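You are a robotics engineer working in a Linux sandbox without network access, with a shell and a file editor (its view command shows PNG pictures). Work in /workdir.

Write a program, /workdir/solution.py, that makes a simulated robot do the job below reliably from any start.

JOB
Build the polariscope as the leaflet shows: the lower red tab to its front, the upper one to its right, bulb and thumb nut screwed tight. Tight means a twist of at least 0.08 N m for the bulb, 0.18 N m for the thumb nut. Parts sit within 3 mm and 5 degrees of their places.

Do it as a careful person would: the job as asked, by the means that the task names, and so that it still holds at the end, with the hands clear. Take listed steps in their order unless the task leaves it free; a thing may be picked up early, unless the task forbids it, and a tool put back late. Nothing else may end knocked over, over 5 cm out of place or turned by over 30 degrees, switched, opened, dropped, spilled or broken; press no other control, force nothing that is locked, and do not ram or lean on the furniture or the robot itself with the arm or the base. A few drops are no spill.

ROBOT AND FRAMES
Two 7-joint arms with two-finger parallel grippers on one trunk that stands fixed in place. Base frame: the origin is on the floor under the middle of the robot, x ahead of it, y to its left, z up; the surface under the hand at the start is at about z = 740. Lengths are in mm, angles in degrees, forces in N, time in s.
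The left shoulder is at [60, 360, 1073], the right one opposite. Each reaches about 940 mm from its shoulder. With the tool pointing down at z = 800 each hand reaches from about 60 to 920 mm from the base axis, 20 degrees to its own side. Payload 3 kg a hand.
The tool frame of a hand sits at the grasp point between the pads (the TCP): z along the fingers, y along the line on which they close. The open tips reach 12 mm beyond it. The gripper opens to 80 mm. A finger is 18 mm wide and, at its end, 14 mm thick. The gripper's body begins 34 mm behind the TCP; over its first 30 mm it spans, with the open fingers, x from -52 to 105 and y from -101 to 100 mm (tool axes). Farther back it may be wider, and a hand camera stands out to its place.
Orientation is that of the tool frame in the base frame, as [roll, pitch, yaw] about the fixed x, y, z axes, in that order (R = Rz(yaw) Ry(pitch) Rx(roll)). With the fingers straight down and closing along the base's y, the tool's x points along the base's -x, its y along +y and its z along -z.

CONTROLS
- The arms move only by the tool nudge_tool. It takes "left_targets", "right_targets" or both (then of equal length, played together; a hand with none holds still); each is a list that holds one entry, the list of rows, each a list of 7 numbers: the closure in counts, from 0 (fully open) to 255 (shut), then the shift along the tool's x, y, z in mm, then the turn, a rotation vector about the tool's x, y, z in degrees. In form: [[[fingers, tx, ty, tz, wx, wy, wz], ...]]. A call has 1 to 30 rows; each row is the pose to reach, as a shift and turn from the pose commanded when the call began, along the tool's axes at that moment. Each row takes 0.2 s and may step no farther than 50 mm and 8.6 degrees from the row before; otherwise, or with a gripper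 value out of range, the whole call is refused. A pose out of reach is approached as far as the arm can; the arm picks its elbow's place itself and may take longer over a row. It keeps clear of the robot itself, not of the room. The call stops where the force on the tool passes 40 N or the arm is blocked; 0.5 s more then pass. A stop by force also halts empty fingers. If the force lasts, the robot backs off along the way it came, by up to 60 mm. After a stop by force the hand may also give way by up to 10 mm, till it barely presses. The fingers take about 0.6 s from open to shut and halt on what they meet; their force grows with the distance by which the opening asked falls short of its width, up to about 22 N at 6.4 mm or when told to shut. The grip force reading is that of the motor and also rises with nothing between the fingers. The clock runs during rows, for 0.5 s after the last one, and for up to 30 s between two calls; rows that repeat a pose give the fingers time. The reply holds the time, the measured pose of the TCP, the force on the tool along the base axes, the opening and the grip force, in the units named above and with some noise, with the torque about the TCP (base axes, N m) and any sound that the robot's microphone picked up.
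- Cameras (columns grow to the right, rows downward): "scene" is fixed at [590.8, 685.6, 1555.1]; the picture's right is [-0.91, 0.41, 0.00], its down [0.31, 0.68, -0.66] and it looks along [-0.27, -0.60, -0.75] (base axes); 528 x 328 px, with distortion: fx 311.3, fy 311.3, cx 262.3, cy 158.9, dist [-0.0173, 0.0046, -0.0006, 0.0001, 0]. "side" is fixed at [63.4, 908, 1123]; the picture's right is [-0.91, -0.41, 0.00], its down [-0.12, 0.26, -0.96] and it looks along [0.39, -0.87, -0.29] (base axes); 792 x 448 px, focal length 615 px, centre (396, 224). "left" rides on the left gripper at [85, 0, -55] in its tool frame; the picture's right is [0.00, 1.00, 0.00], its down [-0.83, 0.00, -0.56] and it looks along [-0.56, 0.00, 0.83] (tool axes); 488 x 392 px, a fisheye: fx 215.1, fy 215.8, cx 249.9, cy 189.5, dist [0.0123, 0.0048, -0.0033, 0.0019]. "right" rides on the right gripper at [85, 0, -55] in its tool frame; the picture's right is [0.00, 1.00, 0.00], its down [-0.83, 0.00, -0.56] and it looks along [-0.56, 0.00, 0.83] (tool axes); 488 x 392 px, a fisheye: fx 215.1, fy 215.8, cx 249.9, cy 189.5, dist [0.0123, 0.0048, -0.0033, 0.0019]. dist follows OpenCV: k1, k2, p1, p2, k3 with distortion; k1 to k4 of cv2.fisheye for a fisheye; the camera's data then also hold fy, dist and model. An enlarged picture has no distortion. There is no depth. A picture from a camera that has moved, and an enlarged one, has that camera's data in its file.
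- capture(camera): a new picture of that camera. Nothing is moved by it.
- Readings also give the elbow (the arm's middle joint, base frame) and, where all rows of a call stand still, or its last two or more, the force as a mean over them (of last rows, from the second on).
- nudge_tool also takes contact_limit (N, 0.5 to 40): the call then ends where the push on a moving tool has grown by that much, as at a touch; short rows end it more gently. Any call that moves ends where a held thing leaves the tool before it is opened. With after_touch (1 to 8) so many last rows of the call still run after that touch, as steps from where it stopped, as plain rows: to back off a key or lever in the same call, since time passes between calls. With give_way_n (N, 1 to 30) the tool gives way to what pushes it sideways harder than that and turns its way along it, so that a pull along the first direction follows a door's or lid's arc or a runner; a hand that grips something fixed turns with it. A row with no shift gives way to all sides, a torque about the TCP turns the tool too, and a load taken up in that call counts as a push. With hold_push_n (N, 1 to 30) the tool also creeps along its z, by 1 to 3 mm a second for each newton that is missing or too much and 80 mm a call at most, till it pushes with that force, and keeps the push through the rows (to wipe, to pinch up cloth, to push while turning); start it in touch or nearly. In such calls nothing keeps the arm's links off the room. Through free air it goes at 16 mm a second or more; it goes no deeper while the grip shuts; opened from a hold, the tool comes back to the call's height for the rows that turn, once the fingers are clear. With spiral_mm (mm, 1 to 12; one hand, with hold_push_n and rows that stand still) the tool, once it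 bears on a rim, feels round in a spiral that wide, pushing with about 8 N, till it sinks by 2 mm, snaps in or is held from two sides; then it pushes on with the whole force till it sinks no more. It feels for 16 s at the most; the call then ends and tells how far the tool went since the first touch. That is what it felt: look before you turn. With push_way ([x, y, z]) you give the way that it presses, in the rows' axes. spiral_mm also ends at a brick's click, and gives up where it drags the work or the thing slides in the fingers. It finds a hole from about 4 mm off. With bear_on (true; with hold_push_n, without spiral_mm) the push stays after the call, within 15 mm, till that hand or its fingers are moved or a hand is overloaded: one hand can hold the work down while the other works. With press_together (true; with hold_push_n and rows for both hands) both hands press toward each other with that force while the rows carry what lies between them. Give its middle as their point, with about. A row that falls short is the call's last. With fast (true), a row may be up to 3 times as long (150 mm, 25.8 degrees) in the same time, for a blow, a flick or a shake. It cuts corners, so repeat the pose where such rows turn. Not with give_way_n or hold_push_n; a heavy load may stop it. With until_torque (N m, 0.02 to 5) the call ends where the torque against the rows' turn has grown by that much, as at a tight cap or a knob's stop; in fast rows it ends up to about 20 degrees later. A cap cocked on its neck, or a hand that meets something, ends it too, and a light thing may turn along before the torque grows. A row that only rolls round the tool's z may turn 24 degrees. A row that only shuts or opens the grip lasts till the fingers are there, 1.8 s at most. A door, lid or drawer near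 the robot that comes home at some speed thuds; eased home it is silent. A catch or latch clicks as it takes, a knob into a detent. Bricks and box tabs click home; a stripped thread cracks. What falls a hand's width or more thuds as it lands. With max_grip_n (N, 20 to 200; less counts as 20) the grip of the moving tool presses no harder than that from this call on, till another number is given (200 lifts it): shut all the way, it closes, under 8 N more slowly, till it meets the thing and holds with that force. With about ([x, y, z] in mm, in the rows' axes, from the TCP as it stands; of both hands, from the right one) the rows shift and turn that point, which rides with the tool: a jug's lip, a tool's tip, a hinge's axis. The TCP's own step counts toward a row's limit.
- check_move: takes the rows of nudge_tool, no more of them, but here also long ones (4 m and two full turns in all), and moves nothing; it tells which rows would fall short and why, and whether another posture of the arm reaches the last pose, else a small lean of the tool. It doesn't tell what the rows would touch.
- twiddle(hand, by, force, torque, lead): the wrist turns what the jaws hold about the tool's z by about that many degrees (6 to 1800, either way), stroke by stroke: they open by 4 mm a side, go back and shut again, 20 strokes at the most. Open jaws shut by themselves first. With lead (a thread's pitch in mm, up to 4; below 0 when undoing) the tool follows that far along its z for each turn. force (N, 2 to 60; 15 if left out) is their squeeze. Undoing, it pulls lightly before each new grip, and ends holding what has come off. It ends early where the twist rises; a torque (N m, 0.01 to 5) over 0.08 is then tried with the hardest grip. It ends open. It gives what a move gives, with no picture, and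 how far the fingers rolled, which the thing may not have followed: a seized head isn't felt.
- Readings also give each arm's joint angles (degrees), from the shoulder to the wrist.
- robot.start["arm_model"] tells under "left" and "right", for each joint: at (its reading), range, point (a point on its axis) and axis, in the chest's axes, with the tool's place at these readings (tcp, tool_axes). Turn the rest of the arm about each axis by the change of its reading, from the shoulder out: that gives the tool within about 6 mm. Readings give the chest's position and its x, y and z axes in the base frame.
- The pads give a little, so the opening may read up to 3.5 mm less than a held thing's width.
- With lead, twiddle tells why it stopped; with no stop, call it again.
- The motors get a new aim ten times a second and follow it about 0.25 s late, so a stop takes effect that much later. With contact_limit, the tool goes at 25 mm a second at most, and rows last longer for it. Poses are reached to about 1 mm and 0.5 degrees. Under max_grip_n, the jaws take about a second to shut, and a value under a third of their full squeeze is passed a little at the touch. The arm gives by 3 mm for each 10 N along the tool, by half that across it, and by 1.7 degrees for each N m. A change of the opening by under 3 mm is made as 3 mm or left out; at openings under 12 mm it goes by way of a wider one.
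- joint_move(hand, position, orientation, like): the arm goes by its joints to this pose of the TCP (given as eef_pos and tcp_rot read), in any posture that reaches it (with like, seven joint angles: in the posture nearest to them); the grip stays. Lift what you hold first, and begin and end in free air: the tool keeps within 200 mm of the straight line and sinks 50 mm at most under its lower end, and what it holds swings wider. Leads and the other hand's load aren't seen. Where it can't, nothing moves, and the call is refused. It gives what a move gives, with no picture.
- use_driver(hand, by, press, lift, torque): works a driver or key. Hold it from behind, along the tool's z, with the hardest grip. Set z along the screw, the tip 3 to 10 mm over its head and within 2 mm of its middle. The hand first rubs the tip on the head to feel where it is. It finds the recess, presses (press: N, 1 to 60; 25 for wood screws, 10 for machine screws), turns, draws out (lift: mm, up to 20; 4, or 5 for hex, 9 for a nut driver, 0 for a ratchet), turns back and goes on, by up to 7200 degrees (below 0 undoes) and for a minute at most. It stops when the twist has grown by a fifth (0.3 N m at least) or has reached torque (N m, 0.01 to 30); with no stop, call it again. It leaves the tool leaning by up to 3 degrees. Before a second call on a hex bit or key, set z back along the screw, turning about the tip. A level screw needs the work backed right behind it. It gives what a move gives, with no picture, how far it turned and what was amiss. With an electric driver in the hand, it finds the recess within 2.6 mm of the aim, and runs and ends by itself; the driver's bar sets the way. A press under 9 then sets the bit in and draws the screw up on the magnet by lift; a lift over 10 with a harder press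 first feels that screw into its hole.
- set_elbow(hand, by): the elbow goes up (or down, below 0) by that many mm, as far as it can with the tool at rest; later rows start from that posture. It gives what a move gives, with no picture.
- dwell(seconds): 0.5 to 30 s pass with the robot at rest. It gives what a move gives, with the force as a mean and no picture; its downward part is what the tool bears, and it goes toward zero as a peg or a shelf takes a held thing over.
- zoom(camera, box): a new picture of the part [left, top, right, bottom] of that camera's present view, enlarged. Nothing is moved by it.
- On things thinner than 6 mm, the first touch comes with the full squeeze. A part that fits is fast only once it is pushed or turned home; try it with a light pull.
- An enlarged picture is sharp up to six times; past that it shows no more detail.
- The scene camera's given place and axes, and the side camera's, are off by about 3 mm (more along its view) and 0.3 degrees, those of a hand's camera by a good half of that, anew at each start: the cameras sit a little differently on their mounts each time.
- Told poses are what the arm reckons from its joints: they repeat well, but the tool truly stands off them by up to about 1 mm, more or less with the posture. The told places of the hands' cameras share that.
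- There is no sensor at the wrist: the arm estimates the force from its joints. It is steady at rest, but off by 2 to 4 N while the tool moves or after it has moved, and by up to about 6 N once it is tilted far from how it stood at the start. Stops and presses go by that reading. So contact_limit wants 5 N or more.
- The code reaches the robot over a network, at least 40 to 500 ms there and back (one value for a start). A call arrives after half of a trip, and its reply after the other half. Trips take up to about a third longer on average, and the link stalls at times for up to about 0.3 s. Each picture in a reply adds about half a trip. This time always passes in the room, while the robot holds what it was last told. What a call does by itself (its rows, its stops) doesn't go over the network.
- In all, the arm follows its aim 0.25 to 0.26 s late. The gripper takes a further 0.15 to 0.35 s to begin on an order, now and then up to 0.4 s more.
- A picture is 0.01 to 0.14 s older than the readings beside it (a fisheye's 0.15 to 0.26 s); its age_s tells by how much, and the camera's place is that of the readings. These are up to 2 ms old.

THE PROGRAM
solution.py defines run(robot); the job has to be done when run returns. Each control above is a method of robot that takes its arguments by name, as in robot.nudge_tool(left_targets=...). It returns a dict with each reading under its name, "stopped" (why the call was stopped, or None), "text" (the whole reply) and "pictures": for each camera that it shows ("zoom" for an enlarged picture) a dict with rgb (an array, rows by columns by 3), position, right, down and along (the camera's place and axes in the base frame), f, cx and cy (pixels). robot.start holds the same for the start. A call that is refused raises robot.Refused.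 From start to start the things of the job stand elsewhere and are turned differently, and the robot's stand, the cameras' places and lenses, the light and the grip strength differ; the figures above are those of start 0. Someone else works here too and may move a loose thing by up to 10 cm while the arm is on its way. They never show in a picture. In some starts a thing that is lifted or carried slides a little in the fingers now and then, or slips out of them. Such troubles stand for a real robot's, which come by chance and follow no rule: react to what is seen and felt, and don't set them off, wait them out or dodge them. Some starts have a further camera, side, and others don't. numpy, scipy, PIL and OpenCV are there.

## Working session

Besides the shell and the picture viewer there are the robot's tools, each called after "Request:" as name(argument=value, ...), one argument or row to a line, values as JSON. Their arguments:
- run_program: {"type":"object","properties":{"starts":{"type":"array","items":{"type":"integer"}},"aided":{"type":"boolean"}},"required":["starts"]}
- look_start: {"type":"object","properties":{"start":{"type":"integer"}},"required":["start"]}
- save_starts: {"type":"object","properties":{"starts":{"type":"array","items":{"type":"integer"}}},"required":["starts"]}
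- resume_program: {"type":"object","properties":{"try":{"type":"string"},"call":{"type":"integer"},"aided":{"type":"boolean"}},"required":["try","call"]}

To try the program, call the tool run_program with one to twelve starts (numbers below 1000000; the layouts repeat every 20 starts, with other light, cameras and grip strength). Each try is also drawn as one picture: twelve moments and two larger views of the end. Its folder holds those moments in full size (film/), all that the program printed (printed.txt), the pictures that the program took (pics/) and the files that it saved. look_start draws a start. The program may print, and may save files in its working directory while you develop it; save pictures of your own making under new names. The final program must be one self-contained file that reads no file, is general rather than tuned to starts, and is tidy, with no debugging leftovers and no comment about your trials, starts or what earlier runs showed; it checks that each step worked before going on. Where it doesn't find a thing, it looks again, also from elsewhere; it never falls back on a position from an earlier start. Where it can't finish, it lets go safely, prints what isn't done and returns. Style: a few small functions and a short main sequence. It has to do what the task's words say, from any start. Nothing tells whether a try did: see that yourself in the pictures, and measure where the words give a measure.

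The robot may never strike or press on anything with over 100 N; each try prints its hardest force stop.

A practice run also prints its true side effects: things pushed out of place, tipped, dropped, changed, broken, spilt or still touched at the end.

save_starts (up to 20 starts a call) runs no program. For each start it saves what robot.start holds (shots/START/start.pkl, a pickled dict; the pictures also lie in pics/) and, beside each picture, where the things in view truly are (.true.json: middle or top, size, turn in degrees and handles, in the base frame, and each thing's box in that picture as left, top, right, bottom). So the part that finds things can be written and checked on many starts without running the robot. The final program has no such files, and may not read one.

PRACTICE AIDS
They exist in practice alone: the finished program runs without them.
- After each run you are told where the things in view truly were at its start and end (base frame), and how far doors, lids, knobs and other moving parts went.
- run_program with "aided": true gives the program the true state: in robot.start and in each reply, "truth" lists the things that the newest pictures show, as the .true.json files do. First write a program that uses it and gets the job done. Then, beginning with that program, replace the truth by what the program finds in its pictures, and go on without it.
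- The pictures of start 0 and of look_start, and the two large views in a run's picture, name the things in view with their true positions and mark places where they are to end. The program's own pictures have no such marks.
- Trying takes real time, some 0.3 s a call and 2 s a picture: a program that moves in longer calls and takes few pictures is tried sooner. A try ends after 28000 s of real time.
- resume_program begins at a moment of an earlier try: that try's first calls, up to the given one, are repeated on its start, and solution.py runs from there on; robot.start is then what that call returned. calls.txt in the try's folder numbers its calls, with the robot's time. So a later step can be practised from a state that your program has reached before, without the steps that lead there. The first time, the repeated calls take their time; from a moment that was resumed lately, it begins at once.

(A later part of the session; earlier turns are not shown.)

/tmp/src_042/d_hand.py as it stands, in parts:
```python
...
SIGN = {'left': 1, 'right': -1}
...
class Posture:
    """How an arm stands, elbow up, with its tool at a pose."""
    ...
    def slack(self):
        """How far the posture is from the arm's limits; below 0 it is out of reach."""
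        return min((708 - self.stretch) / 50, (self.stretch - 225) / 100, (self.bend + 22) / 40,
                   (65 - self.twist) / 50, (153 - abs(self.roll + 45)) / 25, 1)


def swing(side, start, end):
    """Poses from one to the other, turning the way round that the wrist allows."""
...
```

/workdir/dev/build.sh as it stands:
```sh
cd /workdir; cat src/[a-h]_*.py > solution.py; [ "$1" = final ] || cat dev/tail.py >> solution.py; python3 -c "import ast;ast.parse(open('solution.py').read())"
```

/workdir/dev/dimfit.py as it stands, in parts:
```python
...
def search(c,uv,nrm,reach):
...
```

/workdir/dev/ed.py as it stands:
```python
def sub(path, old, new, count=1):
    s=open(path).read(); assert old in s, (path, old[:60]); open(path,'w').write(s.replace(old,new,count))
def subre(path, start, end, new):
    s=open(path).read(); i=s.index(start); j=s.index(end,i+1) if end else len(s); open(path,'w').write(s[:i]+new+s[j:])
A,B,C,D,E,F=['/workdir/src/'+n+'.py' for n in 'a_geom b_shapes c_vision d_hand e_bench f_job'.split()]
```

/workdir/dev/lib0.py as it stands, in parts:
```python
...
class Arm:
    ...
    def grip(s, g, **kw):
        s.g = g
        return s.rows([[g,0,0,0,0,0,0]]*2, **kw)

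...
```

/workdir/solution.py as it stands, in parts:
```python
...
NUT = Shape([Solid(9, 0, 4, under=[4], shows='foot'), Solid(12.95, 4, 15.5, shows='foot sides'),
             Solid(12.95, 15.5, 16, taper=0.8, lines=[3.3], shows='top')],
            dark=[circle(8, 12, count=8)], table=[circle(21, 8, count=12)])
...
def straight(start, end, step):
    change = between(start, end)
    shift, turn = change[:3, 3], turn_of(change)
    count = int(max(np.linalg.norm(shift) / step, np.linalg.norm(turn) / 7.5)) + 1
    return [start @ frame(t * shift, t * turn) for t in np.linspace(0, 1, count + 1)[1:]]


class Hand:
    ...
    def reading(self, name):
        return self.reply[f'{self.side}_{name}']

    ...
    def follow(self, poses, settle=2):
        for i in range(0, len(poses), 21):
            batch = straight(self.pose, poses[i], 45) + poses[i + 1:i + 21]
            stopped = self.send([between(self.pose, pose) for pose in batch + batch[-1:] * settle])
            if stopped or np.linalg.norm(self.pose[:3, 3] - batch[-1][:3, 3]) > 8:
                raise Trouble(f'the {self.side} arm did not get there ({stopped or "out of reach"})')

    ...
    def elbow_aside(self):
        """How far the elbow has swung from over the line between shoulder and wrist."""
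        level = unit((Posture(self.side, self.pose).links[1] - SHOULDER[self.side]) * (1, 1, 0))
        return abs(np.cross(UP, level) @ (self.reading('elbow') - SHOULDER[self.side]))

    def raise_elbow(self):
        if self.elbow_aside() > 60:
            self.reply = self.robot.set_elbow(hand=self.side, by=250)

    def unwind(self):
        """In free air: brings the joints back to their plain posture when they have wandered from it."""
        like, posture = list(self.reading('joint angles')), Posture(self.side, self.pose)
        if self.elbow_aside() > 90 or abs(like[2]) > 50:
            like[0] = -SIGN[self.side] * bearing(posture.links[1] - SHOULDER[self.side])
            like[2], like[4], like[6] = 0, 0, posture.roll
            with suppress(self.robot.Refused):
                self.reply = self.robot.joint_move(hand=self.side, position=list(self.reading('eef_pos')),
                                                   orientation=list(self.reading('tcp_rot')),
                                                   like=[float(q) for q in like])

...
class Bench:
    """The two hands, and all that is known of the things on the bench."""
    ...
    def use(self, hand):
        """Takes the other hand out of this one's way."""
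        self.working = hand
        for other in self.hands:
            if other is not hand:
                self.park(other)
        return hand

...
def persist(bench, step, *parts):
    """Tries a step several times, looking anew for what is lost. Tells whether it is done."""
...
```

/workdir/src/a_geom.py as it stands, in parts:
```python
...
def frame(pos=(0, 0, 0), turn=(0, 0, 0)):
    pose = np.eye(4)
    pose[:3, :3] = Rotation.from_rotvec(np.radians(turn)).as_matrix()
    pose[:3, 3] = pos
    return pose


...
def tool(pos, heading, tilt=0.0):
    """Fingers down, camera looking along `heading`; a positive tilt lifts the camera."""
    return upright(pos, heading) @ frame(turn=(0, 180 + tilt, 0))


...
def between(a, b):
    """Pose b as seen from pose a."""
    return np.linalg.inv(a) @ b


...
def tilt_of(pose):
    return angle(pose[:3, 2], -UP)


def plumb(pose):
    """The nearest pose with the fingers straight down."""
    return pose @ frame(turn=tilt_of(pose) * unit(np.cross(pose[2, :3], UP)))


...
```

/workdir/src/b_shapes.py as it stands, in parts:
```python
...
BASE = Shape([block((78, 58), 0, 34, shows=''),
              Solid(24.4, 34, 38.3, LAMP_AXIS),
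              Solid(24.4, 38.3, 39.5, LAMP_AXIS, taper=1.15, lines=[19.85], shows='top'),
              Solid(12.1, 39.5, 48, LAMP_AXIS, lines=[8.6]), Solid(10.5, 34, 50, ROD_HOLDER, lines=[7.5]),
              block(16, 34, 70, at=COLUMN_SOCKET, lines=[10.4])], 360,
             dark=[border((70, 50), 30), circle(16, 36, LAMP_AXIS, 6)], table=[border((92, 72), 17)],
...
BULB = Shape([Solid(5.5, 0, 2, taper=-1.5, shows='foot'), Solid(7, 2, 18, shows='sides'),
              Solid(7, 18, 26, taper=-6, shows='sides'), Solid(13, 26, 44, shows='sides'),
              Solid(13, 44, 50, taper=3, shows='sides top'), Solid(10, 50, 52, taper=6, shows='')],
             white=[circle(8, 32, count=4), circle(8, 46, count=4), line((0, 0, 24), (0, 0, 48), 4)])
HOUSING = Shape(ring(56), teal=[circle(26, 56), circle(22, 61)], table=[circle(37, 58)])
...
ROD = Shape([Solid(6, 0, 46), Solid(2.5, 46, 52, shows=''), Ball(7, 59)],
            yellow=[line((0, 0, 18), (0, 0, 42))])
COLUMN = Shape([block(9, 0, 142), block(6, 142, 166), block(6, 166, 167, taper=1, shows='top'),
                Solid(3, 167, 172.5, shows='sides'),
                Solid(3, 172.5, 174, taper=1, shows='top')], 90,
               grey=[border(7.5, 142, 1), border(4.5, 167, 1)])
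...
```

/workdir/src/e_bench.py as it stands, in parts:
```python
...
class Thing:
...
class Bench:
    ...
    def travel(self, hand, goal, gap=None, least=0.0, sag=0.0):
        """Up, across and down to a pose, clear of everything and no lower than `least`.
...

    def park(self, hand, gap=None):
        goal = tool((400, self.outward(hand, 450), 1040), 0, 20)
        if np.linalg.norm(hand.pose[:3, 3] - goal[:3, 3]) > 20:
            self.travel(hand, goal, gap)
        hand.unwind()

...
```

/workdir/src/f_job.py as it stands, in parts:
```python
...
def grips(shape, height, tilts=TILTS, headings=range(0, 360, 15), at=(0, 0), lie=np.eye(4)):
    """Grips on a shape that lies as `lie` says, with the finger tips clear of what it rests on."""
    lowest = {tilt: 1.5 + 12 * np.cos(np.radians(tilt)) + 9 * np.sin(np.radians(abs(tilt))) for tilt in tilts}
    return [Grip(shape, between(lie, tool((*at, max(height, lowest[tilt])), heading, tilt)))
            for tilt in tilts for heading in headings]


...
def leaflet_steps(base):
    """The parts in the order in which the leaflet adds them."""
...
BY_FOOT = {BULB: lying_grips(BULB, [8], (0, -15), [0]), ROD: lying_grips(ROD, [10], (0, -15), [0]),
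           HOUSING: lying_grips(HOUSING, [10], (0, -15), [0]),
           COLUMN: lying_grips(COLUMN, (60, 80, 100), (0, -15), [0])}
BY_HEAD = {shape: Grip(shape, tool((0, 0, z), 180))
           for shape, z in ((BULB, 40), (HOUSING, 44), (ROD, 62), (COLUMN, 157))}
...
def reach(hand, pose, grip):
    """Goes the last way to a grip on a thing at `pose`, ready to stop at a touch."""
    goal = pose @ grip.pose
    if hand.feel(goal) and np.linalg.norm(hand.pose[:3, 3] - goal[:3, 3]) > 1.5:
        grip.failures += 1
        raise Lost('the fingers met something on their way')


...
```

```bash
cd /workdir && cat > dev/centring.py <<'E'
from show import *
def pose(r,s): return frame(r[s+'_eef_pos'],np.degrees(Rotation.from_euler('xyz',r[s+'_tcp_rot'],degrees=True).as_rotvec()))
R={}
for d in sorted(sum([glob.glob('runs/%s_*'%a) for a in sys.argv[2:]],[])):
    L=log(d); base=None; cur=None; hold=None; seq=[]; on=False
    for i,e in enumerate(L):
        if e['kind']=='enter' and e['name']=='install': cur=e['what'][0]
        if e['kind']=='fit' and e['shape']=='BASE': base=e['after']
        if cur!=sys.argv[1]: continue
        if e['kind']=='enter' and e['name']=='lower':
            side=e['what'][0]; fs=[x for x in L[:i] if x['kind']=='fit'][-7:]; f=max(fs[:1]+[x for x in fs[1:] if x['support']>fs[0]['support']+.04],key=lambda x:x['support']); hold=between(f['pivot'],f['after']); on=True; seq=[]
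        if on and e['kind']=='call' and e['name']=='nudge_tool':
            seq.append('%+.1f%+.1f'%tuple(between(base,pose(e['reply'],side)@hold)[:2,3]+(25,0)))
        if on and e['kind']=='enter' and e['name']=='check':
            f=[x for x in L[i:] if x['kind']=='fit'][0]; on=False
            print(d[-3:],side[0],' '.join(seq),'=> seen %+.1f%+.1f'%tuple(between(base,f['after'])[:2,3]+(25,0)))
E
python3 dev/centring.py "upper filter" 050; python3 dev/centring.py magnifier 050;  python3 dev/centring.py stage 050
```

```text
132 r -2.0+0.2 -1.2-0.3 -1.7-0.2 -1.9-0.5 -0.8+0.0 -0.7+0.0 => seen -1.9+0.0
133 r -1.6-0.4 -1.4-0.3 -1.2+0.4 -1.3-0.2 -0.4+0.3 -0.4+0.1 => seen -1.3+0.1
134 r -1.5-1.6 -1.6-0.3 -0.7-1.0 -0.3-0.4 -0.3-0.4 => seen -0.9-0.6
135 r -1.4+1.1 -0.2-0.3 -0.2+1.1 -0.5+0.1 -0.5+0.2 => seen -1.7+0.6
136 r -1.8-0.4 -1.1-0.7 -1.1-0.8 -2.0-1.4 -0.0+0.1 -0.0-0.0 => seen -0.8+0.0
137 r -1.0-2.0 -0.4-0.4 -1.1-1.2 +0.4+0.1 +0.4+0.1 => seen -1.2+0.2
138 r -2.3-1.7 -2.3-1.6 -2.4-0.3 -0.0-0.2 +0.1-0.4 => seen -2.2-0.2
139 r -0.1-2.4 -0.2-2.0 -0.2-1.0 -0.4-1.0 +0.5-0.9 +0.4-0.9 => seen -1.2+0.1
140 r +0.1-2.0 +0.5-2.2 +0.3-1.4 -0.1-0.8 -0.1-0.8 => seen -0.7-0.4
141 r -0.9-1.4 -1.4-0.3 -1.3-0.2 -0.4+0.2 +0.3-0.7 => seen -0.9-0.3
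132 r -0.8-0.1 -1.6+0.4 -1.3+1.0 -1.0+0.8 -0.6-0.6 -0.6-0.5 => seen -1.1-0.1
133 r -1.8+0.4 -1.1-0.4 -1.0+1.0 -0.6+0.3 -0.0+0.1 => seen -0.6+0.3
134 r -1.7-0.3 -0.9-0.4 -1.1-0.1 -1.1-0.2 -0.2+0.3 -0.2+0.2 => seen -0.8+0.1
135 r -1.9+0.9 -1.5+0.7 -1.3+1.1 -1.6+0.5 -0.0+0.2 -0.0+0.2 => seen -1.7+0.4
136 r -1.1-0.2 -0.7-0.0 -1.0+0.1 -0.9+0.1 -0.2-0.8 +0.2-0.5 => seen -0.8-0.1
137 r -1.7-0.1 -1.3+0.0 -1.6+1.0 -1.5+0.9 +0.1-0.6 +0.1-0.5 => seen -0.8+0.3
138 r -2.4-0.5 -2.9-0.8 -2.3-0.4 -2.5-0.4 -0.3+0.0 -0.4+0.0 => seen -3.0+0.0
139 r -1.5-0.0 -1.7+0.3 -1.7-0.2 -1.5-0.2 -0.4-0.1 -0.4-0.1 => seen -1.3-0.1
140 r +0.2-1.4 -1.2-1.0 -0.6-0.7 +0.5-0.4 +0.6-0.4 => seen -0.1-0.3
141 l -1.4+0.5 -1.0-0.0 -0.9-0.9 -0.9-0.9 -0.3+0.5 -0.3+0.4 => seen -0.4+0.5
132 l -0.3-0.1 +0.0-0.3 -0.1-0.7 +0.1+0.1 +0.1+0.1 => seen +0.1+0.1
133 l -0.7+0.2 -1.3-0.6 -0.2-0.1 -0.7+1.1 -0.0-0.4 -0.0-0.4 => seen -0.4-0.2
134 l +1.0-0.4 +1.3-0.0 +1.8-0.0 +0.5-0.8 +0.5-0.8 => seen +0.7-0.3
135 l -0.5-0.4 +0.3-1.3 +0.2-1.3 -0.5-0.6 -0.0+0.0 -0.0+0.0 => seen -0.1+0.0
136 l -0.5+0.1 -0.1+0.5 +0.7-0.7 -0.0+0.1 -0.0+0.1 => seen -0.1+0.1
137 l +0.8-0.5 +0.7-0.7 +0.2-0.7 -0.2+0.3 +0.0-0.7 +0.0-0.7 => seen +0.3-0.7
138 l -0.0+0.1 -0.3-0.9 -0.2-0.7 -0.5+0.3 -0.2-0.4 -0.1-0.5 => seen -0.7-1.1
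139 l -1.1+0.5 -0.2+0.4 -0.2-0.1 -0.8+0.8 -0.2-0.5 -0.2-0.5 => seen -0.0-0.8
140 l +0.9+0.3 +0.0-0.5 +0.6+0.2 +0.7+0.2 -0.2-0.0 -0.1-0.0 => seen -0.4-0.2
141 r +0.3+0.3 +0.1+0.2 +0.4+0.4 -0.7-0.0 +0.9-0.4 +0.9-0.4 => seen +1.1-0.2
```

```bash
cd /workdir && python3 - <<'E'
import sys; sys.path.insert(0,'dev')
from ed import *
sub(E,'def park(self, hand, gap=None):','def park(self, hand):')
sub(E,'''> 20:
            self.travel(hand, goal, gap)''','''> 20:
            self.travel(hand, goal)''')
E
cat > /tmp/m.py <<'E'
import sys; sys.path.insert(0,'dev')
from show import *
parts=leaflet_steps(Thing('b',BASE))
def rep(name,giver,hold,grip):
    taker='left' if giver=='right' else 'right'
    if (hold@grip.pose)[2,2]<-.7: m=tool((450,0,1080),90*SIGN[taker],90)
    else: m=frame((500,0,1020),(0,30,0))@tool((0,0,0),-90*SIGN[taker],-45)
    o=m@np.linalg.inv(hold@grip.pose); p=plumb(o); a,b=Posture(giver,p),Posture(giver,o)
    path=swing(giver,p,o)
    return (name,giver[0],'plumb roll %d bend %d sl %.1f'%(a.roll,a.bend,a.slack()),'offer roll %d tw %d bend %d'%(b.roll,b.twist,b.bend),'tilt %d'%tilt_of(o),'steps',len(path),'maxroll %d'%max(abs(Posture(giver,q).roll+45) for q in path))
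S=set()
for giver in('left','right'):
    for sh,n in((BULB,'bulb'),(ROD,'rod'),(HOUSING,'housing'),(COLUMN,'column')):
        for g in BY_FOOT[sh][:1]+BY_FOOT[sh][-1:]: print(*rep(n,giver,np.linalg.inv(g.pose),BY_HEAD[sh])) if giver=='right' and n in('bulb','column') else 0
    for part in (parts[3],parts[7],parts[8]):
        shape,square=part.shape,[g for g in part.grips if tilt_of(g.pose)<1]
        holds=[g for g in grips(shape,shape.flip[2,3]-3,lie=shape.flip) if g.width<60 and any(abs(g.pose[:3,1]@o.pose[:3,1])<.1 for o in square)]
        for h in holds:
            hold=np.linalg.inv(h.pose); across=-SIGN[giver]*h.pose[:3,0]
            r=rep('',giver,hold,max(square,key=lambda g:g.pose[:3,1]@across))
            if r[1:2]+r[4:5] not in S: S.add(r[1:2]+r[4:5]); print(part.name,*r)
E
python3 /tmp/m.py
```

```text
lower filter  l plumb roll 41 bend 62 sl 1.0 offer roll -52 tw 107 bend 75 tilt 90 steps 27 maxroll 179
lower filter  l plumb roll 11 bend 61 sl 1.0 offer roll -47 tw 80 bend 98 tilt 89 steps 19 maxroll 56
bulb r plumb roll -39 bend 51 sl 1.0 offer roll -88 tw 58 bend 67 tilt 52 steps 14 maxroll 43
bulb r plumb roll -34 bend 51 sl 1.0 offer roll -99 tw 75 bend 67 tilt 64 steps 19 maxroll 54
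column r plumb roll -42 bend 44 sl 1.0 offer roll -95 tw 59 bend 66 tilt 52 steps 15 maxroll 50
column r plumb roll -35 bend 49 sl 1.0 offer roll -102 tw 75 bend 68 tilt 64 steps 19 maxroll 57
lower filter  r plumb roll 41 bend 62 sl 1.0 offer roll -52 tw 107 bend 75 tilt 90 steps 27 maxroll 179
thumb nut  r plumb roll 56 bend 61 sl 1.0 offer roll -58 tw 125 bend 64 tilt 89 steps 32 maxroll 163
```

```bash
cd /workdir && sh dev/build.sh; cat >> solution.py <<'E'
def _run(robot):
    bench = Bench(robot); left, right = bench.hands; parts = leaflet_steps(bench.base)
    for h in bench.hands: bench.park(h)
    worst = [0]
    for h in bench.hands:
        def send(*a, h=h, **k):
            r = Hand.send(h, *a, **k); worst[0] = max(worst[0], abs(h.reading('elbow')[1])); return r
        h.send = send
    giver, taker = right, left
    shape, square = NUT, [g for g in parts[8].grips if tilt_of(g.pose) < 1]
    for tilt in (0, -15, 15, 30):
        h = grips(shape, shape.flip[2, 3] - 3, [tilt], [0], lie=shape.flip)[0]
        grip = max(square, key=lambda g: g.pose[:3, 1] @ (-SIGN[giver.side] * h.pose[:3, 0]))
        offer = tool((450, 0, 1080), 90 * SIGN[taker.side], 90) @ np.linalg.inv(np.linalg.inv(h.pose) @ grip.pose); out = []
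        for how in range(3):
            bench.travel(giver, tool((420, -100, 860), 45 if tilt in (0, 15) else -20, tilt), 40, least=1000); worst[0] = 0
            try:
                if how: bench.travel(giver, plumb(offer))
                if how < 2: bench.travel(giver, offer)
                else:
                    for leg in np.array_split(straight(giver.pose, offer, 40), 2): giver.follow(list(leg)); giver.raise_elbow()
                out.append(int(worst[0])); out.append(np.round(giver.reading('joint angles')).astype(int)[[2, 4, 5, 6]].tolist())
            except Trouble as e: out.append(str(e))
            worst[0] = 0; bench.park(giver); out.append('p%d' % worst[0])
        print(tilt, 'tw %d' % Posture(giver.side, offer).twist, out)
E
```

```text
(no output)
```

Request:
run_program(
  starts=[123],
)

```text
start 123: the program ran to its end; ended at 100 s after 35 calls; force stops 0; side effects: none; picture: runs/053_start123/film.png
truly, at the start (base frame, mm): lamp housing middle [712.0, 78.0, 771.0], turned -90.0 degrees; diffuser ring middle [686.0, 216.0, 749.0], turned -24.0 degrees; polarising filter middle [644.0, -10.0, 749.0], turned 173.0 degrees; stage ring middle [443.0, 200.0, 746.0], turned 118.0 degrees; conoscope rod middle [596.0, -425.0, 779.0], turned -74.0 degrees; square column middle [560.0, -305.0, 833.0], turned -74.0 degrees; filter arm middle [342.0, 196.0, 753.0], turned -160.0 degrees; polarising filter middle [539.0, 30.0, 749.0], turned -58.0 degrees; magnifier ring middle [397.0, -419.0, 746.0], turned 168.0 degrees; bulb middle [579.0, -368.0, 772.0], turned -74.0 degrees; thumb nut middle [458.0, -492.0, 748.0], turned -70.0 degrees; parts rack middle [579.0, -368.0, 750.0], turned -74.0 degrees;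 polariscope base middle [520.0, -130.0, 775.0], turned -90.0 degrees; leaflet middle [799.0, -219.0, 873.0], turned -89.0 degrees
truly, at the end (base frame, mm): lamp housing middle [712.0, 78.0, 771.0], turned -90.0 degrees; diffuser ring middle [686.0, 216.0, 749.0], turned -24.0 degrees; polarising filter middle [644.0, -10.0, 749.0], turned 173.0 degrees; stage ring middle [443.0, 200.0, 746.0], turned 118.0 degrees; conoscope rod middle [596.0, -425.0, 779.0], turned -74.0 degrees; square column middle [560.0, -305.0, 833.0], turned -74.0 degrees; filter arm middle [342.0, 196.0, 753.0], turned -160.0 degrees; polarising filter middle [539.0, 30.0, 749.0], turned -58.0 degrees; magnifier ring middle [397.0, -419.0, 746.0], turned 168.0 degrees; bulb middle [579.0, -368.0, 772.0], turned -74.0 degrees; thumb nut middle [458.0, -492.0, 748.0], turned -70.0 degrees; polariscope base middle [520.0, -130.0, 775.0], turned -90.0 degrees; parts rack middle [579.0, -368.0, 750.0], turned -74.0 degrees; leaflet middle [799.0, -219.0, 873.0], turned -89.0 degrees
0 tw 107 [329, [21, 108, 77, -52], 'p323', 361, [-14, 108, 75, -53], 'p404', 346, [-6, 108, 76, -53], 'p382']
Traceback (most recent call last):
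  File "solution.py", line 1620, in run
    try: _run(_Robot(robot))
         ~~~~^^^^^^^^^^^^^^^
  File "solution.py", line 1677, in _run
    worst[0] = 0; bench.park(giver); out.append('p%d' % worst[0])
                  ~~~~~~~~~~^^^^^^^
  File "solution.py", line 888, in park
    self.travel(hand, goal)
    ~~~~~~~~~~~^^^^^^^^^^^^
  File "solution.py", line 859, in travel
    hand.follow(list(leg), settle=3)
    ~~~~~~~~~~~^^^^^^^^^^^^^^^^^^^^^
  File "solution.py", line 643, in follow
    raise Trouble(f'the {self.side} arm did not get there ({stopped or "out of reach"})')
<run_path>.Trouble: the right arm did not get there (out of reach)
```

```bash
cd /workdir && python3 - <<'E'
import sys; sys.path.insert(0,'dev')
from show import *
s='right'
for e in log('runs/053_start123'):
    if e['kind']=='call' and e['n']>=20:
        r=e['reply']; print('  ',e['n'],e['name'][:9],len(e['args'].get(s+'_targets',[[]])[0]),np.round(r[s+'_eef_pos']),np.round(r[s+'_tcp_rot']),np.round(r[s+'_joint angles']).astype(int).tolist(),np.round(r[s+'_elbow']),r['stopped'] or '')
print(r['text'][-600:])
E
```

```text
   20 nudge_too 13 [ 415. -279. 1052.] [ 157.   -2. -176.] [9, -31, -6, 153, 23, 62, -12] [ -29. -383. 1387.] 
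   21 nudge_too 12 [ 400. -390. 1040.] [-180.  -20.  180.] [-1, -22, -3, 144, -2, 78, -2] [  17. -364. 1397.] 
   22 nudge_too 11 [ 413. -187. 1000.] [ 180.   -6. -148.] [16, -18, 10, 148, 3, 56, -8] [  34. -352. 1398.] 
   23 nudge_too 10 [ 420. -100.  860.] [ 180.   -0. -135.] [20, 6, 15, 148, -4, 26, -6] [ 160. -300. 1378.] 
   24 nudge_too 12 [ 450.  -13. 1080.] [180.   0. 180.] [22, -5, 19, 123, 2, 62, 40] [  96. -317. 1395.] 
   25 nudge_too 8 [ 451.  -12. 1080.] [135.   0. 180.] [28, -12, 6, 139, 62, 43, -9] [  66. -347. 1399.] 
   26 nudge_too 9 [ 449.  -13. 1080.] [  90.    0. -180.] [28, -4, -6, 145, 108, 76, -53] [ 114. -340. 1395.] 
   27 nudge_too 13 [ 433. -139. 1066.] [ 122.    8. -177.] [19, -23, -5, 153, 72, 57, -40] [  17. -383. 1396.] 
   28 nudge_too 13 [ 415. -278. 1052.] [ 157.   -1. -175.] [2, -31, 1, 153, 27, 63, -15] [ -30. -362. 1387.] 
   29 nudge_too 12 [ 400. -390. 1040.] [-180.  -20.  180.] [-8, -22, 4, 143, 0, 79, -5] [  21. -349. 1397.] 
   30 nudge_too 13 [ 412. -216. 1000.] [177.   1. 168.] [2, -26, 20, 156, 14, 48, 23] [ -13. -335. 1390.] 
   31 nudge_too 13 [ 421. -100.  860.] [-180.   15.  160.] [-16, 10, 49, 149, -53, 24, 100] [ 178. -329. 1376.] 
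   32 nudge_too 14 [428. -78. 917.] [159.  35. 164.] [125, 32, -89, 161, -35, -24, 94] [  33. -175. 1341.] 
   33 set_elbow 0 [428. -78. 916.] [159.  35. 164.] [122, 19, -76, 163, 10, -22, 52] [  62. -214. 1365.] 
   34 nudge_too 13 [430. -72. 932.] [151.  38. 163.] [117, 19, -74, 164, 1, -32, 58] [  74. -212. 1364.] 
   35 nudge_too 11 [ 424. -132.  952.] [161.  29. 170.] [165, 14, -143, 165, -48, -12, 80] [  60. -308. 1395.] 
os: [424.4, -131.6, 952.4]
right_tcp_rot: [160.9, 28.9, 169.6]
right_wrist_force: [0.0, -1.0, 0.6]
right_ft_torque: [0.09, -0.1, 0.07]
right_opening: 39.9
right_grip_force: 0.1
right_joint angles: [164.8, 14.1, -142.7, 164.9, -48.2, -12.3, 79.8]
right_elbow: [59.8, -307.9, 1394.8]
right hand out of reach, approached as far as the arm can: row 4 (row 4: joint 1 at its end (1 is at the shoulder); short by 9.0 mm and 2.0 degrees)
right joints allow a turn about the tool's z of: [40.0, -330.0]
chest position: [0.2, 0.1, 1073.0]
chest axes: [[1.0, 0.0, 0.0], [0.0, 1.0, -0.0001], [0.0, 0.0001, 1.0]]
```

```bash
cd /workdir && cat > dev/limits.py <<'E'
from show import *
import os,re
for d in sorted(sum([glob.glob('runs/%s_*'%a) for a in sys.argv[1:]],[])):
    if not os.path.exists(d+'/log.pkl'): continue
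    L=[e for e in log(d) if e['kind']=='call']
    J=np.array([[e['reply'][s+'_joint angles'] for s in('left','right')] for e in L if 'left_joint angles' in e['reply']])
    short=[(e['n'],re.search(r'out of reach.*',e['reply']['text']).group(0)[48:130]) for e in L if 'out of reach' in e['reply'].get('text','')]
    m=np.abs(J).max(0)
    if m[:,[0,2]].max()>110 or short: print(d[5:],'j1',m[:,0].round(),'j3',m[:,2].round(),'j6min',J[:,:,5].min().round(),'jm',sum(e['name']=='joint_move' for e in L),short[:2])
E
python3 dev/limits.py 03[0-9] 04[4-9] 050 | cut -c1-250; ls -d runs/03[0-9]* runs/04[4-9]* runs/050* | wc -l
```

```text
031_start1 j1 [72. 61.] j3 [32. 45.] j6min 2.0 jm 0 [(32, 'row 1'), (35, 'row 1')]
031_start20 j1 [70. 65.] j3 [44. 48.] j6min 8.0 jm 0 [(32, 'row 1'), (35, 'row 1')]
031_start22 j1 [70. 78.] j3 [36. 68.] j6min 4.0 jm 0 [(37, 'row 1'), (49, 'row 1')]
031_start27 j1 [34. 45.] j3 [22. 28.] j6min 3.0 jm 0 [(36, 'row 1'), (163, 'row 1')]
031_start30 j1 [71. 68.] j3 [65. 37.] j6min 4.0 jm 0 [(53, 'row 1'), (65, 'row 1')]
031_start37 j1 [66. 28.] j3 [43. 31.] j6min 0.0 jm 0 [(172, 'row 1'), (183, 'row 1')]
031_start39 j1 [62. 56.] j3 [33. 40.] j6min 4.0 jm 0 [(32, 'row 1'), (81, 'row 1')]
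033_start42 j1 [69. 50.] j3 [35. 71.] j6min 4.0 jm 0 [(36, 'row 1'), (57, 'row 1')]
033_start43 j1 [71. 75.] j3 [85. 85.] j6min 8.0 jm 0 [(43, 'row 1'), (82, 'row 1')]
033_start46 j1 [58. 47.] j3 [42. 26.] j6min 8.0 jm 0 [(37, 'row 1'), (98, 'row 1')]
033_start47 j1 [30. 33.] j3 [16. 32.] j6min 2.0 jm 0 [(24, 'row 1'), (39, 'row 1')]
033_start48 j1 [65. 42.] j3 [60. 39.] j6min 7.0 jm 0 [(28, 'row 1'), (56, 'row 1')]
033_start51 j1 [73. 60.] j3 [49. 88.] j6min 1.0 jm 0 [(36, 'row 1'), (48, 'row 1')]
034_start42 j1 [69. 77.] j3 [35. 68.] j6min 10.0 jm 0 [(37, 'row 1'), (49, 'row 1')]
034_start43 j1 [70. 39.] j3 [34. 36.] j6min 5.0 jm 0 [(92, 'row 1'), (98, 'row 1')]
034_start47 j1 [23. 33.] j3 [20. 29.] j6min 9.0 jm 0 [(24, 'row 1'), (39, 'row 1')]
034_start52 j1 [56. 45.] j3 [41. 29.] j6min 1.0 jm 0 [(104, 'row 1'), (113, 'row 1')]
034_start55 j1 [71. 75.] j3 [84. 32.] j6min 4.0 jm 0 [(39, 'row 1'), (44, 'row 1')]
034_start57 j1 [73. 52.] j3 [57. 36.] j6min 1.0 jm 0 [(93, 'row 1'), (106, 'row 1')]
034_start58 j1 [61. 66.] j3 [86. 32.] j6min 6.0 jm 0 [(38, 'row 1'), (50, 'row 1')]
035_start60 j1 [ 69. 151.] j3 [ 44. 158.] j6min 1.0 jm 1 [(26, 'row 1'), (33, 'row 1')]
035_start61 j1 [68. 53.] j3 [42. 40.] j6min 3.0 jm 0 [(32, 'row 1'), (50, 'row 1')]
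035_start62 j1 [72. 65.] j3 [42. 64.] j6min 5.0 jm 0 [(36, 'row 1'), (48, 'row 1')]
035_start63 j1 [54. 43.] j3 [34. 40.] j6min 8.0 jm 0 [(102, 'row 1'), (132, 'row 1')]
035_start64 j1 [35. 52.] j3 [20. 37.] j6min 4.0 jm 0 [(34, 'row 1'), (94, 'row 1')]
035_start65 j1 [67. 57.] j3 [44. 86.] j6min 2.0 jm 0 [(32, 'row 1'), (58, 'row 1')]
035_start66 j1 [29. 48.] j3 [22. 23.] j6min 7.0 jm 0 [(36, 'row 1')]
035_start67 j1 [38. 50.] j3 [25. 33.] j6min 4.0 jm 0 [(171, 'row 1'), (273, 'row 1')]
035_start68 j1 [59. 56.] j3 [29. 88.] j6min 5.0 jm 0 [(40, 'row 1'), (52, 'row 1')]
035_start69 j1 [50. 52.] j3 [35. 24.] j6min 5.0 jm 0 [(181, 'row 1')]
036_start70 j1 [42. 66.] j3 [70. 40.] j6min 4.0 jm 0 [(53, 'row 1'), (66, 'row 1')]
036_start71 j1 [70. 58.] j3 [28. 78.] j6min 2.0 jm 0 [(36, 'row 1'), (48, 'row 1')]
036_start72 j1 [57. 49.] j3 [44. 39.] j6min 1.0 jm 0 [(231, 'row 1'), (313, 'row 1')]
036_start73 j1 [50. 51.] j3 [38. 37.] j6min -3.0 jm 0 [(24, 'row 1'), (29, 'row 1')]
036_start74 j1 [68. 78.] j3 [30. 81.] j6min 6.0 jm 0 [(64, 'row 1'), (76, 'row 1')]
036_start75 j1 [78. 68.] j3 [46. 93.] j6min -0.0 jm 0 [(41, 'row 1'), (49, 'row 1')]
036_start76 j1 [70. 36.] j3 [37. 43.] j6min 9.0 jm 0 [(58, 'row 1'), (150, 'row 1')]
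036_start77 j1 [44. 28.] j3 [32. 36.] j6min -2.0 jm 0 [(35, 'row 1'), (193, 'row 1')]
036_start78 j1 [59. 31.] j3 [84. 12.] j6min 10.0 jm 0 [(38, 'row 1')]
036_start79 j1 [57. 54.] j3 [39. 39.] j6min 4.0 jm 0 [(83, 'row 1'), (135, 'row 1')]
037_start75 j1 [76. 82.] j3 [54. 37.] j6min -0.0 jm 0 [(105, 'row 1'), (146, 'row 1')]
037_start77 j1 [65. 28.] j3 [47. 37.] j6min -3.0 jm 0 [(35, 'row 1'), (178, 'row 1')]
037_start78 j1 [65. 67.] j3 [38. 87.] j6min 3.0 jm 0 [(40, 'row 1'), (52, 'row 1')]
038_start78 j1 [33. 36.] j3 [60. 32.] j6min 7.0 jm 0 [(4, 'row 1'), (77, 'row 1')]
039_start78 j1 [74. 62.] j3 [88. 29.] j6min 10.0 jm 0 [(4, 'row 1'), (37, 'row 1')]
044_start123 j1 [50. 45.] j3 [29. 31.] j6min 7.0 jm 0 [(103, 'row 1'), (106, 'row 1')]
047_start123 j1 [50. 57.] j3 [44. 31.] j6min 7.0 jm 0 [(97, 'row 1'), (135, 'row 1')]
047_start64 j1 [35. 43.] j3 [15. 26.] j6min 4.0 jm 0 [(35, 'row 1')]
047_start68 j1 [58. 79.] j3 [36. 85.] j6min 6.0 jm 0 [(39, 'row 1'), (51, 'row 1')]
050_start132 j1 [56. 61.] j3 [44. 44.] j6min 1.0 jm 0 [(188, 'row 1'), (208, 'row 1')]
050_start133 j1 [59. 49.] j3 [47. 30.] j6min -3.0 jm 0 [(21, 'row 1'), (28, 'row 1')]
050_start134 j1 [70. 66.] j3 [31. 83.] j6min 6.0 jm 0 [(65, 'row 1'), (77, 'row 1')]
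050_start135 j1 [71. 79.] j3 [ 39. 102.] j6min -2.0 jm 0 [(42, 'row 1'), (130, 'row 1')]
050_start136 j1 [70. 46.] j3 [37. 46.] j6min 10.0 jm 0 [(37, 'row 1'), (47, 'row 1')]
050_start137 j1 [65. 35.] j3 [48. 28.] j6min 1.0 jm 0 [(176, 'row 1')]
050_start138 j1 [60. 65.] j3 [85. 36.] j6min 2.0 jm 0 [(38, 'row 1'), (50, 'row 1')]
050_start139 j1 [58. 49.] j3 [33. 34.] j6min 3.0 jm 0 [(101, 'row 1'), (171, 'row 1')]
050_start140 j1 [ 70. 158.] j3 [ 45. 158.] j6min 5.0 jm 1 [(31, 'row 1'), (34, 'row 1')]
050_start141 j1 [79. 72.] j3 [36. 64.] j6min 3.0 jm 0 [(32, 'row 1'), (35, 'row 1')]
67
```

```bash
cd /workdir && python3 - <<'E'
import sys; sys.path.insert(0,'dev')
from show import *
s='right'; prev=None; ctx=''
for e in log('runs/050_start140'):
    if e['kind']=='enter': ctx=e['name']+' '+' '.join(e['what'])
    if e['kind']=='call' and 84<=e['n']<=112 and e['name']!='zoom':
        r=e['reply']; j=np.round(r[s+'_joint angles']).astype(int)
        if prev is None or np.abs(j-prev).max()>6: print(e['n'],ctx[:22],e['name'][:9],len(e['args'].get(s+'_targets',[[]])[0]),np.round(r[s+'_eef_pos']),np.round(r[s+'_tcp_rot']),j.tolist(),np.round(r[s+'_elbow']))
        prev=j
E
```

```text
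84 take lamp housing set_elbow 0 [ 400. -450. 1040.] [-180.  -20.  180.] [-47, -24, 32, 142, 6, 78, -21] [  48. -281. 1390.]
85 take lamp housing nudge_too 22 [324.  99. 840.] [ 180.    0. -120.] [-71, -29, 134, 129, 38, 36, -26] [  51. -148. 1321.]
86 take lamp housing set_elbow 0 [325.  99. 840.] [ 180.    0. -120.] [-92, -22, 154, 131, 19, 31, -13] [ 104. -175. 1338.]
88 take lamp housing nudge_too 7 [312.  73. 818.] [-180.    0. -120.] [-84, -24, 148, 136, 28, 26, -20] [  85. -166. 1334.]
89 take lamp housing set_elbow 0 [312.  73. 818.] [-180.    0. -120.] [-96, -21, 158, 136, 17, 25, -13] [ 110. -179. 1340.]
90 take lamp housing nudge_too 13 [312.  74. 784.] [-180.   -0. -120.] [-81, -31, 146, 133, 40, 26, -29] [  72. -134. 1308.]
93 sight_seat right lamp  nudge_too 12 [487.  12. 880.] [-180.    0. -135.] [-90, -29, 131, 122, 33, 42, -26] [ 124. -160. 1323.]
94 sight_seat right lamp  set_elbow 0 [487.  12. 881.] [ 180.    0. -135.] [-111, -22, 152, 124, 16, 38, -15] [ 161. -202. 1340.]
97 lower right nudge_too 9 [445. -29. 842.] [ 180.   -0. -136.] [-99, -22, 142, 134, 27, 31, -23] [ 138. -192. 1342.]
98 lower right set_elbow 0 [446. -30. 842.] [ 180.   -0. -136.] [-111, -19, 154, 135, 18, 29, -17] [ 157. -212. 1348.]
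100 lower right nudge_too 7 [446. -29. 818.] [ 180.   -0. -135.] [-101, -26, 145, 134, 31, 29, -26] [ 144. -175. 1329.]
104 check lamp housing nudge_too 8 [466.  -9. 873.] [ 180.    0. -135.] [-96, -22, 138, 129, 25, 36, -22] [ 134. -193. 1344.]
105 check lamp housing set_elbow 0 [466. -10. 873.] [ 180.    0. -135.] [-109, -19, 151, 130, 16, 35, -15] [ 154. -214. 1349.]
107 take diffuser nudge_too 20 [ 398. -450. 1040.] [180. -20. 180.] [-135, 34, 128, 141, -25, 84, 11] [  10. -501. 1363.]
108 take diffuser set_elbow 0 [ 398. -449. 1040.] [180. -20. 180.] [-158, 24, 148, 142, -15, 80, 0] [  15. -426. 1390.]
109 take diffuser joint_mov 0 [ 398. -449. 1040.] [180. -20. 180.] [-13, -20, 0, 142, -4, 78, -11] [  28. -352. 1398.]
```

```bash
cd /workdir && python3 - <<'E'
import sys; sys.path.insert(0,'dev')
from ed import *
sub(D,'''    def unwind(self):
        """In free air: brings the joints back to their plain posture when they have wandered from it."""
        like, posture = list(self.reading('joint angles')), Posture(self.side, self.pose)
        if self.elbow_aside() > 90 or abs(like[2]) > 50:
''','''    def is_wound(self):
        """Whether the joints have wandered from their plain posture."""
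        return self.elbow_aside() > 90 or abs(self.reading('joint angles')[2]) > 50

    def unwind(self):
        """In free air: brings the joints back to their plain posture."""
        like, posture = list(self.reading('joint angles')), Posture(self.side, self.pose)
        if self.is_wound():
''')
sub(E,'''        """Takes the other hand out of this one's way."""
        self.working = hand
        for other in self.hands:
            if other is not hand:
                self.park(other)
        return hand''','''        """Takes the other hand out of this one's way, and makes this one ready."""
        self.working = hand
        for other in self.hands:
            if other is not hand:
                self.park(other)
        if hand.is_wound() and not hand.part:
            self.park(hand)
        return hand''')
E
sh dev/build.sh; cat >> solution.py <<'E'
def _run(robot):
    robot.start = dict(robot.start, pictures={s: robot.capture(camera=s)['pictures'][s] for s in ('left', 'right')})
    bench = Bench(robot); left, right = bench.hands; parts = leaflet_steps(bench.base)
    print(persist(bench, finish), right.reading('joint angles'))
    worst = [0]
    for h in bench.hands:
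        def send(*a, h=h, **k):
            r = Hand.send(h, *a, **k); worst[0] = max(worst[0], abs(h.reading('elbow')[1])); return r
        h.send = send
    giver, taker = right, left
    shape, square = NUT, [g for g in parts[8].grips if tilt_of(g.pose) < 1]
    for tilt in (-15, 15, 30):
        h = grips(shape, shape.flip[2, 3] - 3, [tilt], [0], lie=shape.flip)[0]
        grip = max(square, key=lambda g: g.pose[:3, 1] @ (-SIGN[giver.side] * h.pose[:3, 0]))
        offer = tool((450, 0, 1080), 90 * SIGN[taker.side], 90) @ np.linalg.inv(np.linalg.inv(h.pose) @ grip.pose); out = []
        for how in (1, 2):
            bench.travel(giver, tool((420, -100, 860), 45 if tilt in (0, 15) else -20, tilt), 40, least=1000); worst[0] = 0
            try:
                if how: bench.travel(giver, plumb(offer))
                if how < 2: bench.travel(giver, offer)
                else:
                    for leg in np.array_split(straight(giver.pose, offer, 40), 2): giver.follow(list(leg)); giver.raise_elbow()
                out.append(int(worst[0])); out.append(np.round(giver.reading('joint angles')).astype(int)[[2, 4, 5, 6]].tolist())
            except Trouble as e: out.append(str(e))
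            worst[0] = 0; persist(bench, finish); out.append('p%d' % worst[0])
        print(tilt, 'tw %d' % Posture(giver.side, offer).twist, out)
E
tail -3 runs/053_start123/calls.txt
```

```text
33 96.7 s set_elbow
34 98.1 s nudge_tool
35 100.2 s nudge_tool
```

Request:
resume_program(
  try="053_start123",
  call=35,
)

```text
start 123: the program ran to its end; ended at 112 s after 12 calls; force stops 0; side effects: none; picture: runs/054_start123/film.png
truly, at the start (base frame, mm): lamp housing middle [712.0, 78.0, 771.0], turned -90.0 degrees; diffuser ring middle [686.0, 216.0, 749.0], turned -24.0 degrees; polarising filter middle [644.0, -10.0, 749.0], turned 173.0 degrees; stage ring middle [443.0, 200.0, 746.0], turned 118.0 degrees; conoscope rod middle [596.0, -425.0, 779.0], turned -74.0 degrees; square column middle [560.0, -305.0, 833.0], turned -74.0 degrees; filter arm middle [342.0, 196.0, 753.0], turned -160.0 degrees; polarising filter middle [539.0, 30.0, 749.0], turned -58.0 degrees; magnifier ring middle [397.0, -419.0, 746.0], turned 168.0 degrees; bulb middle [579.0, -368.0, 772.0], turned -74.0 degrees; thumb nut middle [458.0, -492.0, 748.0], turned -70.0 degrees; parts rack middle [579.0, -368.0, 750.0], turned -74.0 degrees; polariscope base middle [520.0, -130.0, 775.0], turned -90.0 degrees; leaflet middle [799.0, -219.0, 873.0], turned -89.0 degrees
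truly, at the end (base frame, mm): lamp housing middle [712.0, 78.0, 771.0], turned -90.0 degrees; diffuser ring middle [686.0, 216.0, 749.0], turned -24.0 degrees; polarising filter middle [644.0, -10.0, 749.0], turned 173.0 degrees; stage ring middle [443.0, 200.0, 746.0], turned 118.0 degrees; conoscope rod middle [596.0, -425.0, 779.0], turned -74.0 degrees; square column middle [560.0, -305.0, 833.0], turned -74.0 degrees; filter arm middle [342.0, 196.0, 753.0], turned -160.0 degrees; polarising filter middle [539.0, 30.0, 749.0], turned -58.0 degrees; magnifier ring middle [397.0, -419.0, 746.0], turned 168.0 degrees; bulb middle [579.0, -368.0, 772.0], turned -74.0 degrees; thumb nut middle [458.0, -492.0, 748.0], turned -70.0 degrees; polariscope base middle [520.0, -130.0, 775.0], turned -90.0 degrees; parts rack middle [579.0, -368.0, 750.0], turned -74.0 degrees; leaflet middle [799.0, -219.0, 873.0], turned -89.0 degrees
finish: the right arm did not get there (out of reach)
finish: the right arm did not get there (out of reach)
finish: the right arm did not get there (out of reach)
finish: the right arm did not get there (out of reach)
finish: the right arm did not get there (out of reach)
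finish: the right arm did not get there (out of reach)
finish: the right arm did not get there (out of reach)
finish: the right arm did not get there (out of reach)
finish: the right arm did not get there (out of reach)
False [164.7, 11.7, -148.5, 157.1, -87.7, -10.6, 113.9]
Traceback (most recent call last):
  File "solution.py", line 1626, in run
    try: _run(_Robot(robot))
         ~~~~^^^^^^^^^^^^^^^
  File "solution.py", line 1676, in _run
    bench.travel(giver, tool((420, -100, 860), 45 if tilt in (0, 15) else -20, tilt), 40, least=1000); worst[0] = 0
    ~~~~~~~~~~~~^^^^^^^^^^^^^^^^^^^^^^^^^^^^^^^^^^^^^^^^^^^^^^^^^^^^^^^^^^^^^^^^^^^^^^^^^^^^^^^^^^^^^
  File "solution.py", line 858, in travel
    hand.move(across[0], 35, settle=0)
    ~~~~~~~~~^^^^^^^^^^^^^^^^^^^^^^^^^
  File "solution.py", line 646, in move
    self.follow(straight(self.pose, pose, step), settle)
    ~~~~~~~~~~~^^^^^^^^^^^^^^^^^^^^^^^^^^^^^^^^^^^^^^^^^
  File "solution.py", line 643, in follow
    raise Trouble(f'the {self.side} arm did not get there ({stopped or "out of reach"})')
<run_path>.Trouble: the right arm did not get there (out of reach)
```

```bash
cd /workdir && python3 - <<'E'
import sys,re; sys.path.insert(0,'dev')
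from show import *
s='right'
for e in log('runs/054_start123'):
    if e['kind']=='call' and e['name']!='capture':
        r=e['reply']; m=re.search('out of reach.*',r['text']); print(e['n'],e['name'][:9],len(e['args'].get(s+'_targets',[[]])[0]),np.round(r[s+'_eef_pos']),np.round(r[s+'_tcp_rot']),np.round(r[s+'_joint angles']).astype(int).tolist(),m.group(0)[47:190] if m else '')
E
```

```text
3 nudge_too 16 [ 425. -135.  953.] [161.  28. 169.] [165, 14, -145, 163, -58, -12, 88]  row 2 (row 2: joint 1 at its end (1 is at the shoulder); short by 9.0 mm and 2.0 degrees)
4 nudge_too 14 [ 425. -139.  954.] [161.  28. 170.] [165, 13, -147, 161, -71, -11, 98]  row 2 (row 2: joint 1 at its end (1 is at the shoulder); short by 26.0 mm and 5.0 degrees)
5 nudge_too 10 [ 425. -141.  954.] [161.  28. 170.] [165, 12, -149, 157, -88, -11, 114]  row 2 (row 2: joint 1, 7 at its end (1 is at the shoulder); short by 23.0 mm and 5.0 degrees)
6 nudge_too 10 [ 424. -141.  954.] [161.  28. 170.] [165, 12, -148, 157, -88, -11, 114]  row 2 (row 2: joint 1, 7 at its end (1 is at the shoulder); short by 22.0 mm and 4.0 degrees)
7 nudge_too 10 [ 424. -141.  954.] [161.  28. 170.] [165, 12, -148, 157, -88, -11, 114]  row 2 (row 2: joint 1, 7 at its end (1 is at the shoulder); short by 24.0 mm and 5.0 degrees)
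8 nudge_too 10 [ 424. -141.  954.] [161.  28. 170.] [165, 12, -148, 157, -88, -11, 114]  row 2 (row 2: joint 1, 7 at its end (1 is at the shoulder); short by 24.0 mm and 5.0 degrees)
9 nudge_too 10 [ 424. -141.  954.] [161.  28. 170.] [165, 12, -148, 157, -88, -11, 114]  row 2 (row 2: joint 1, 7 at its end (1 is at the shoulder); short by 24.0 mm and 5.0 degrees)
10 nudge_too 10 [ 424. -141.  954.] [161.  28. 170.] [165, 12, -148, 157, -88, -11, 114]  row 2 (row 2: joint 1, 7 at its end (1 is at the shoulder); short by 22.0 mm and 4.0 degrees)
11 nudge_too 10 [ 424. -141.  954.] [161.  28. 170.] [165, 12, -148, 157, -88, -11, 114]  row 2 (row 2: joint 1, 7 at its end (1 is at the shoulder); short by 22.0 mm and 4.0 degrees)
12 nudge_too 2 [ 424. -141.  955.] [161.  28. 170.] [156, 13, -140, 156, -90, -13, 117]  row 1 (row 1: joint 7 at its end (1 is at the shoulder); short by 22.0 mm and 0.0 degrees)
```

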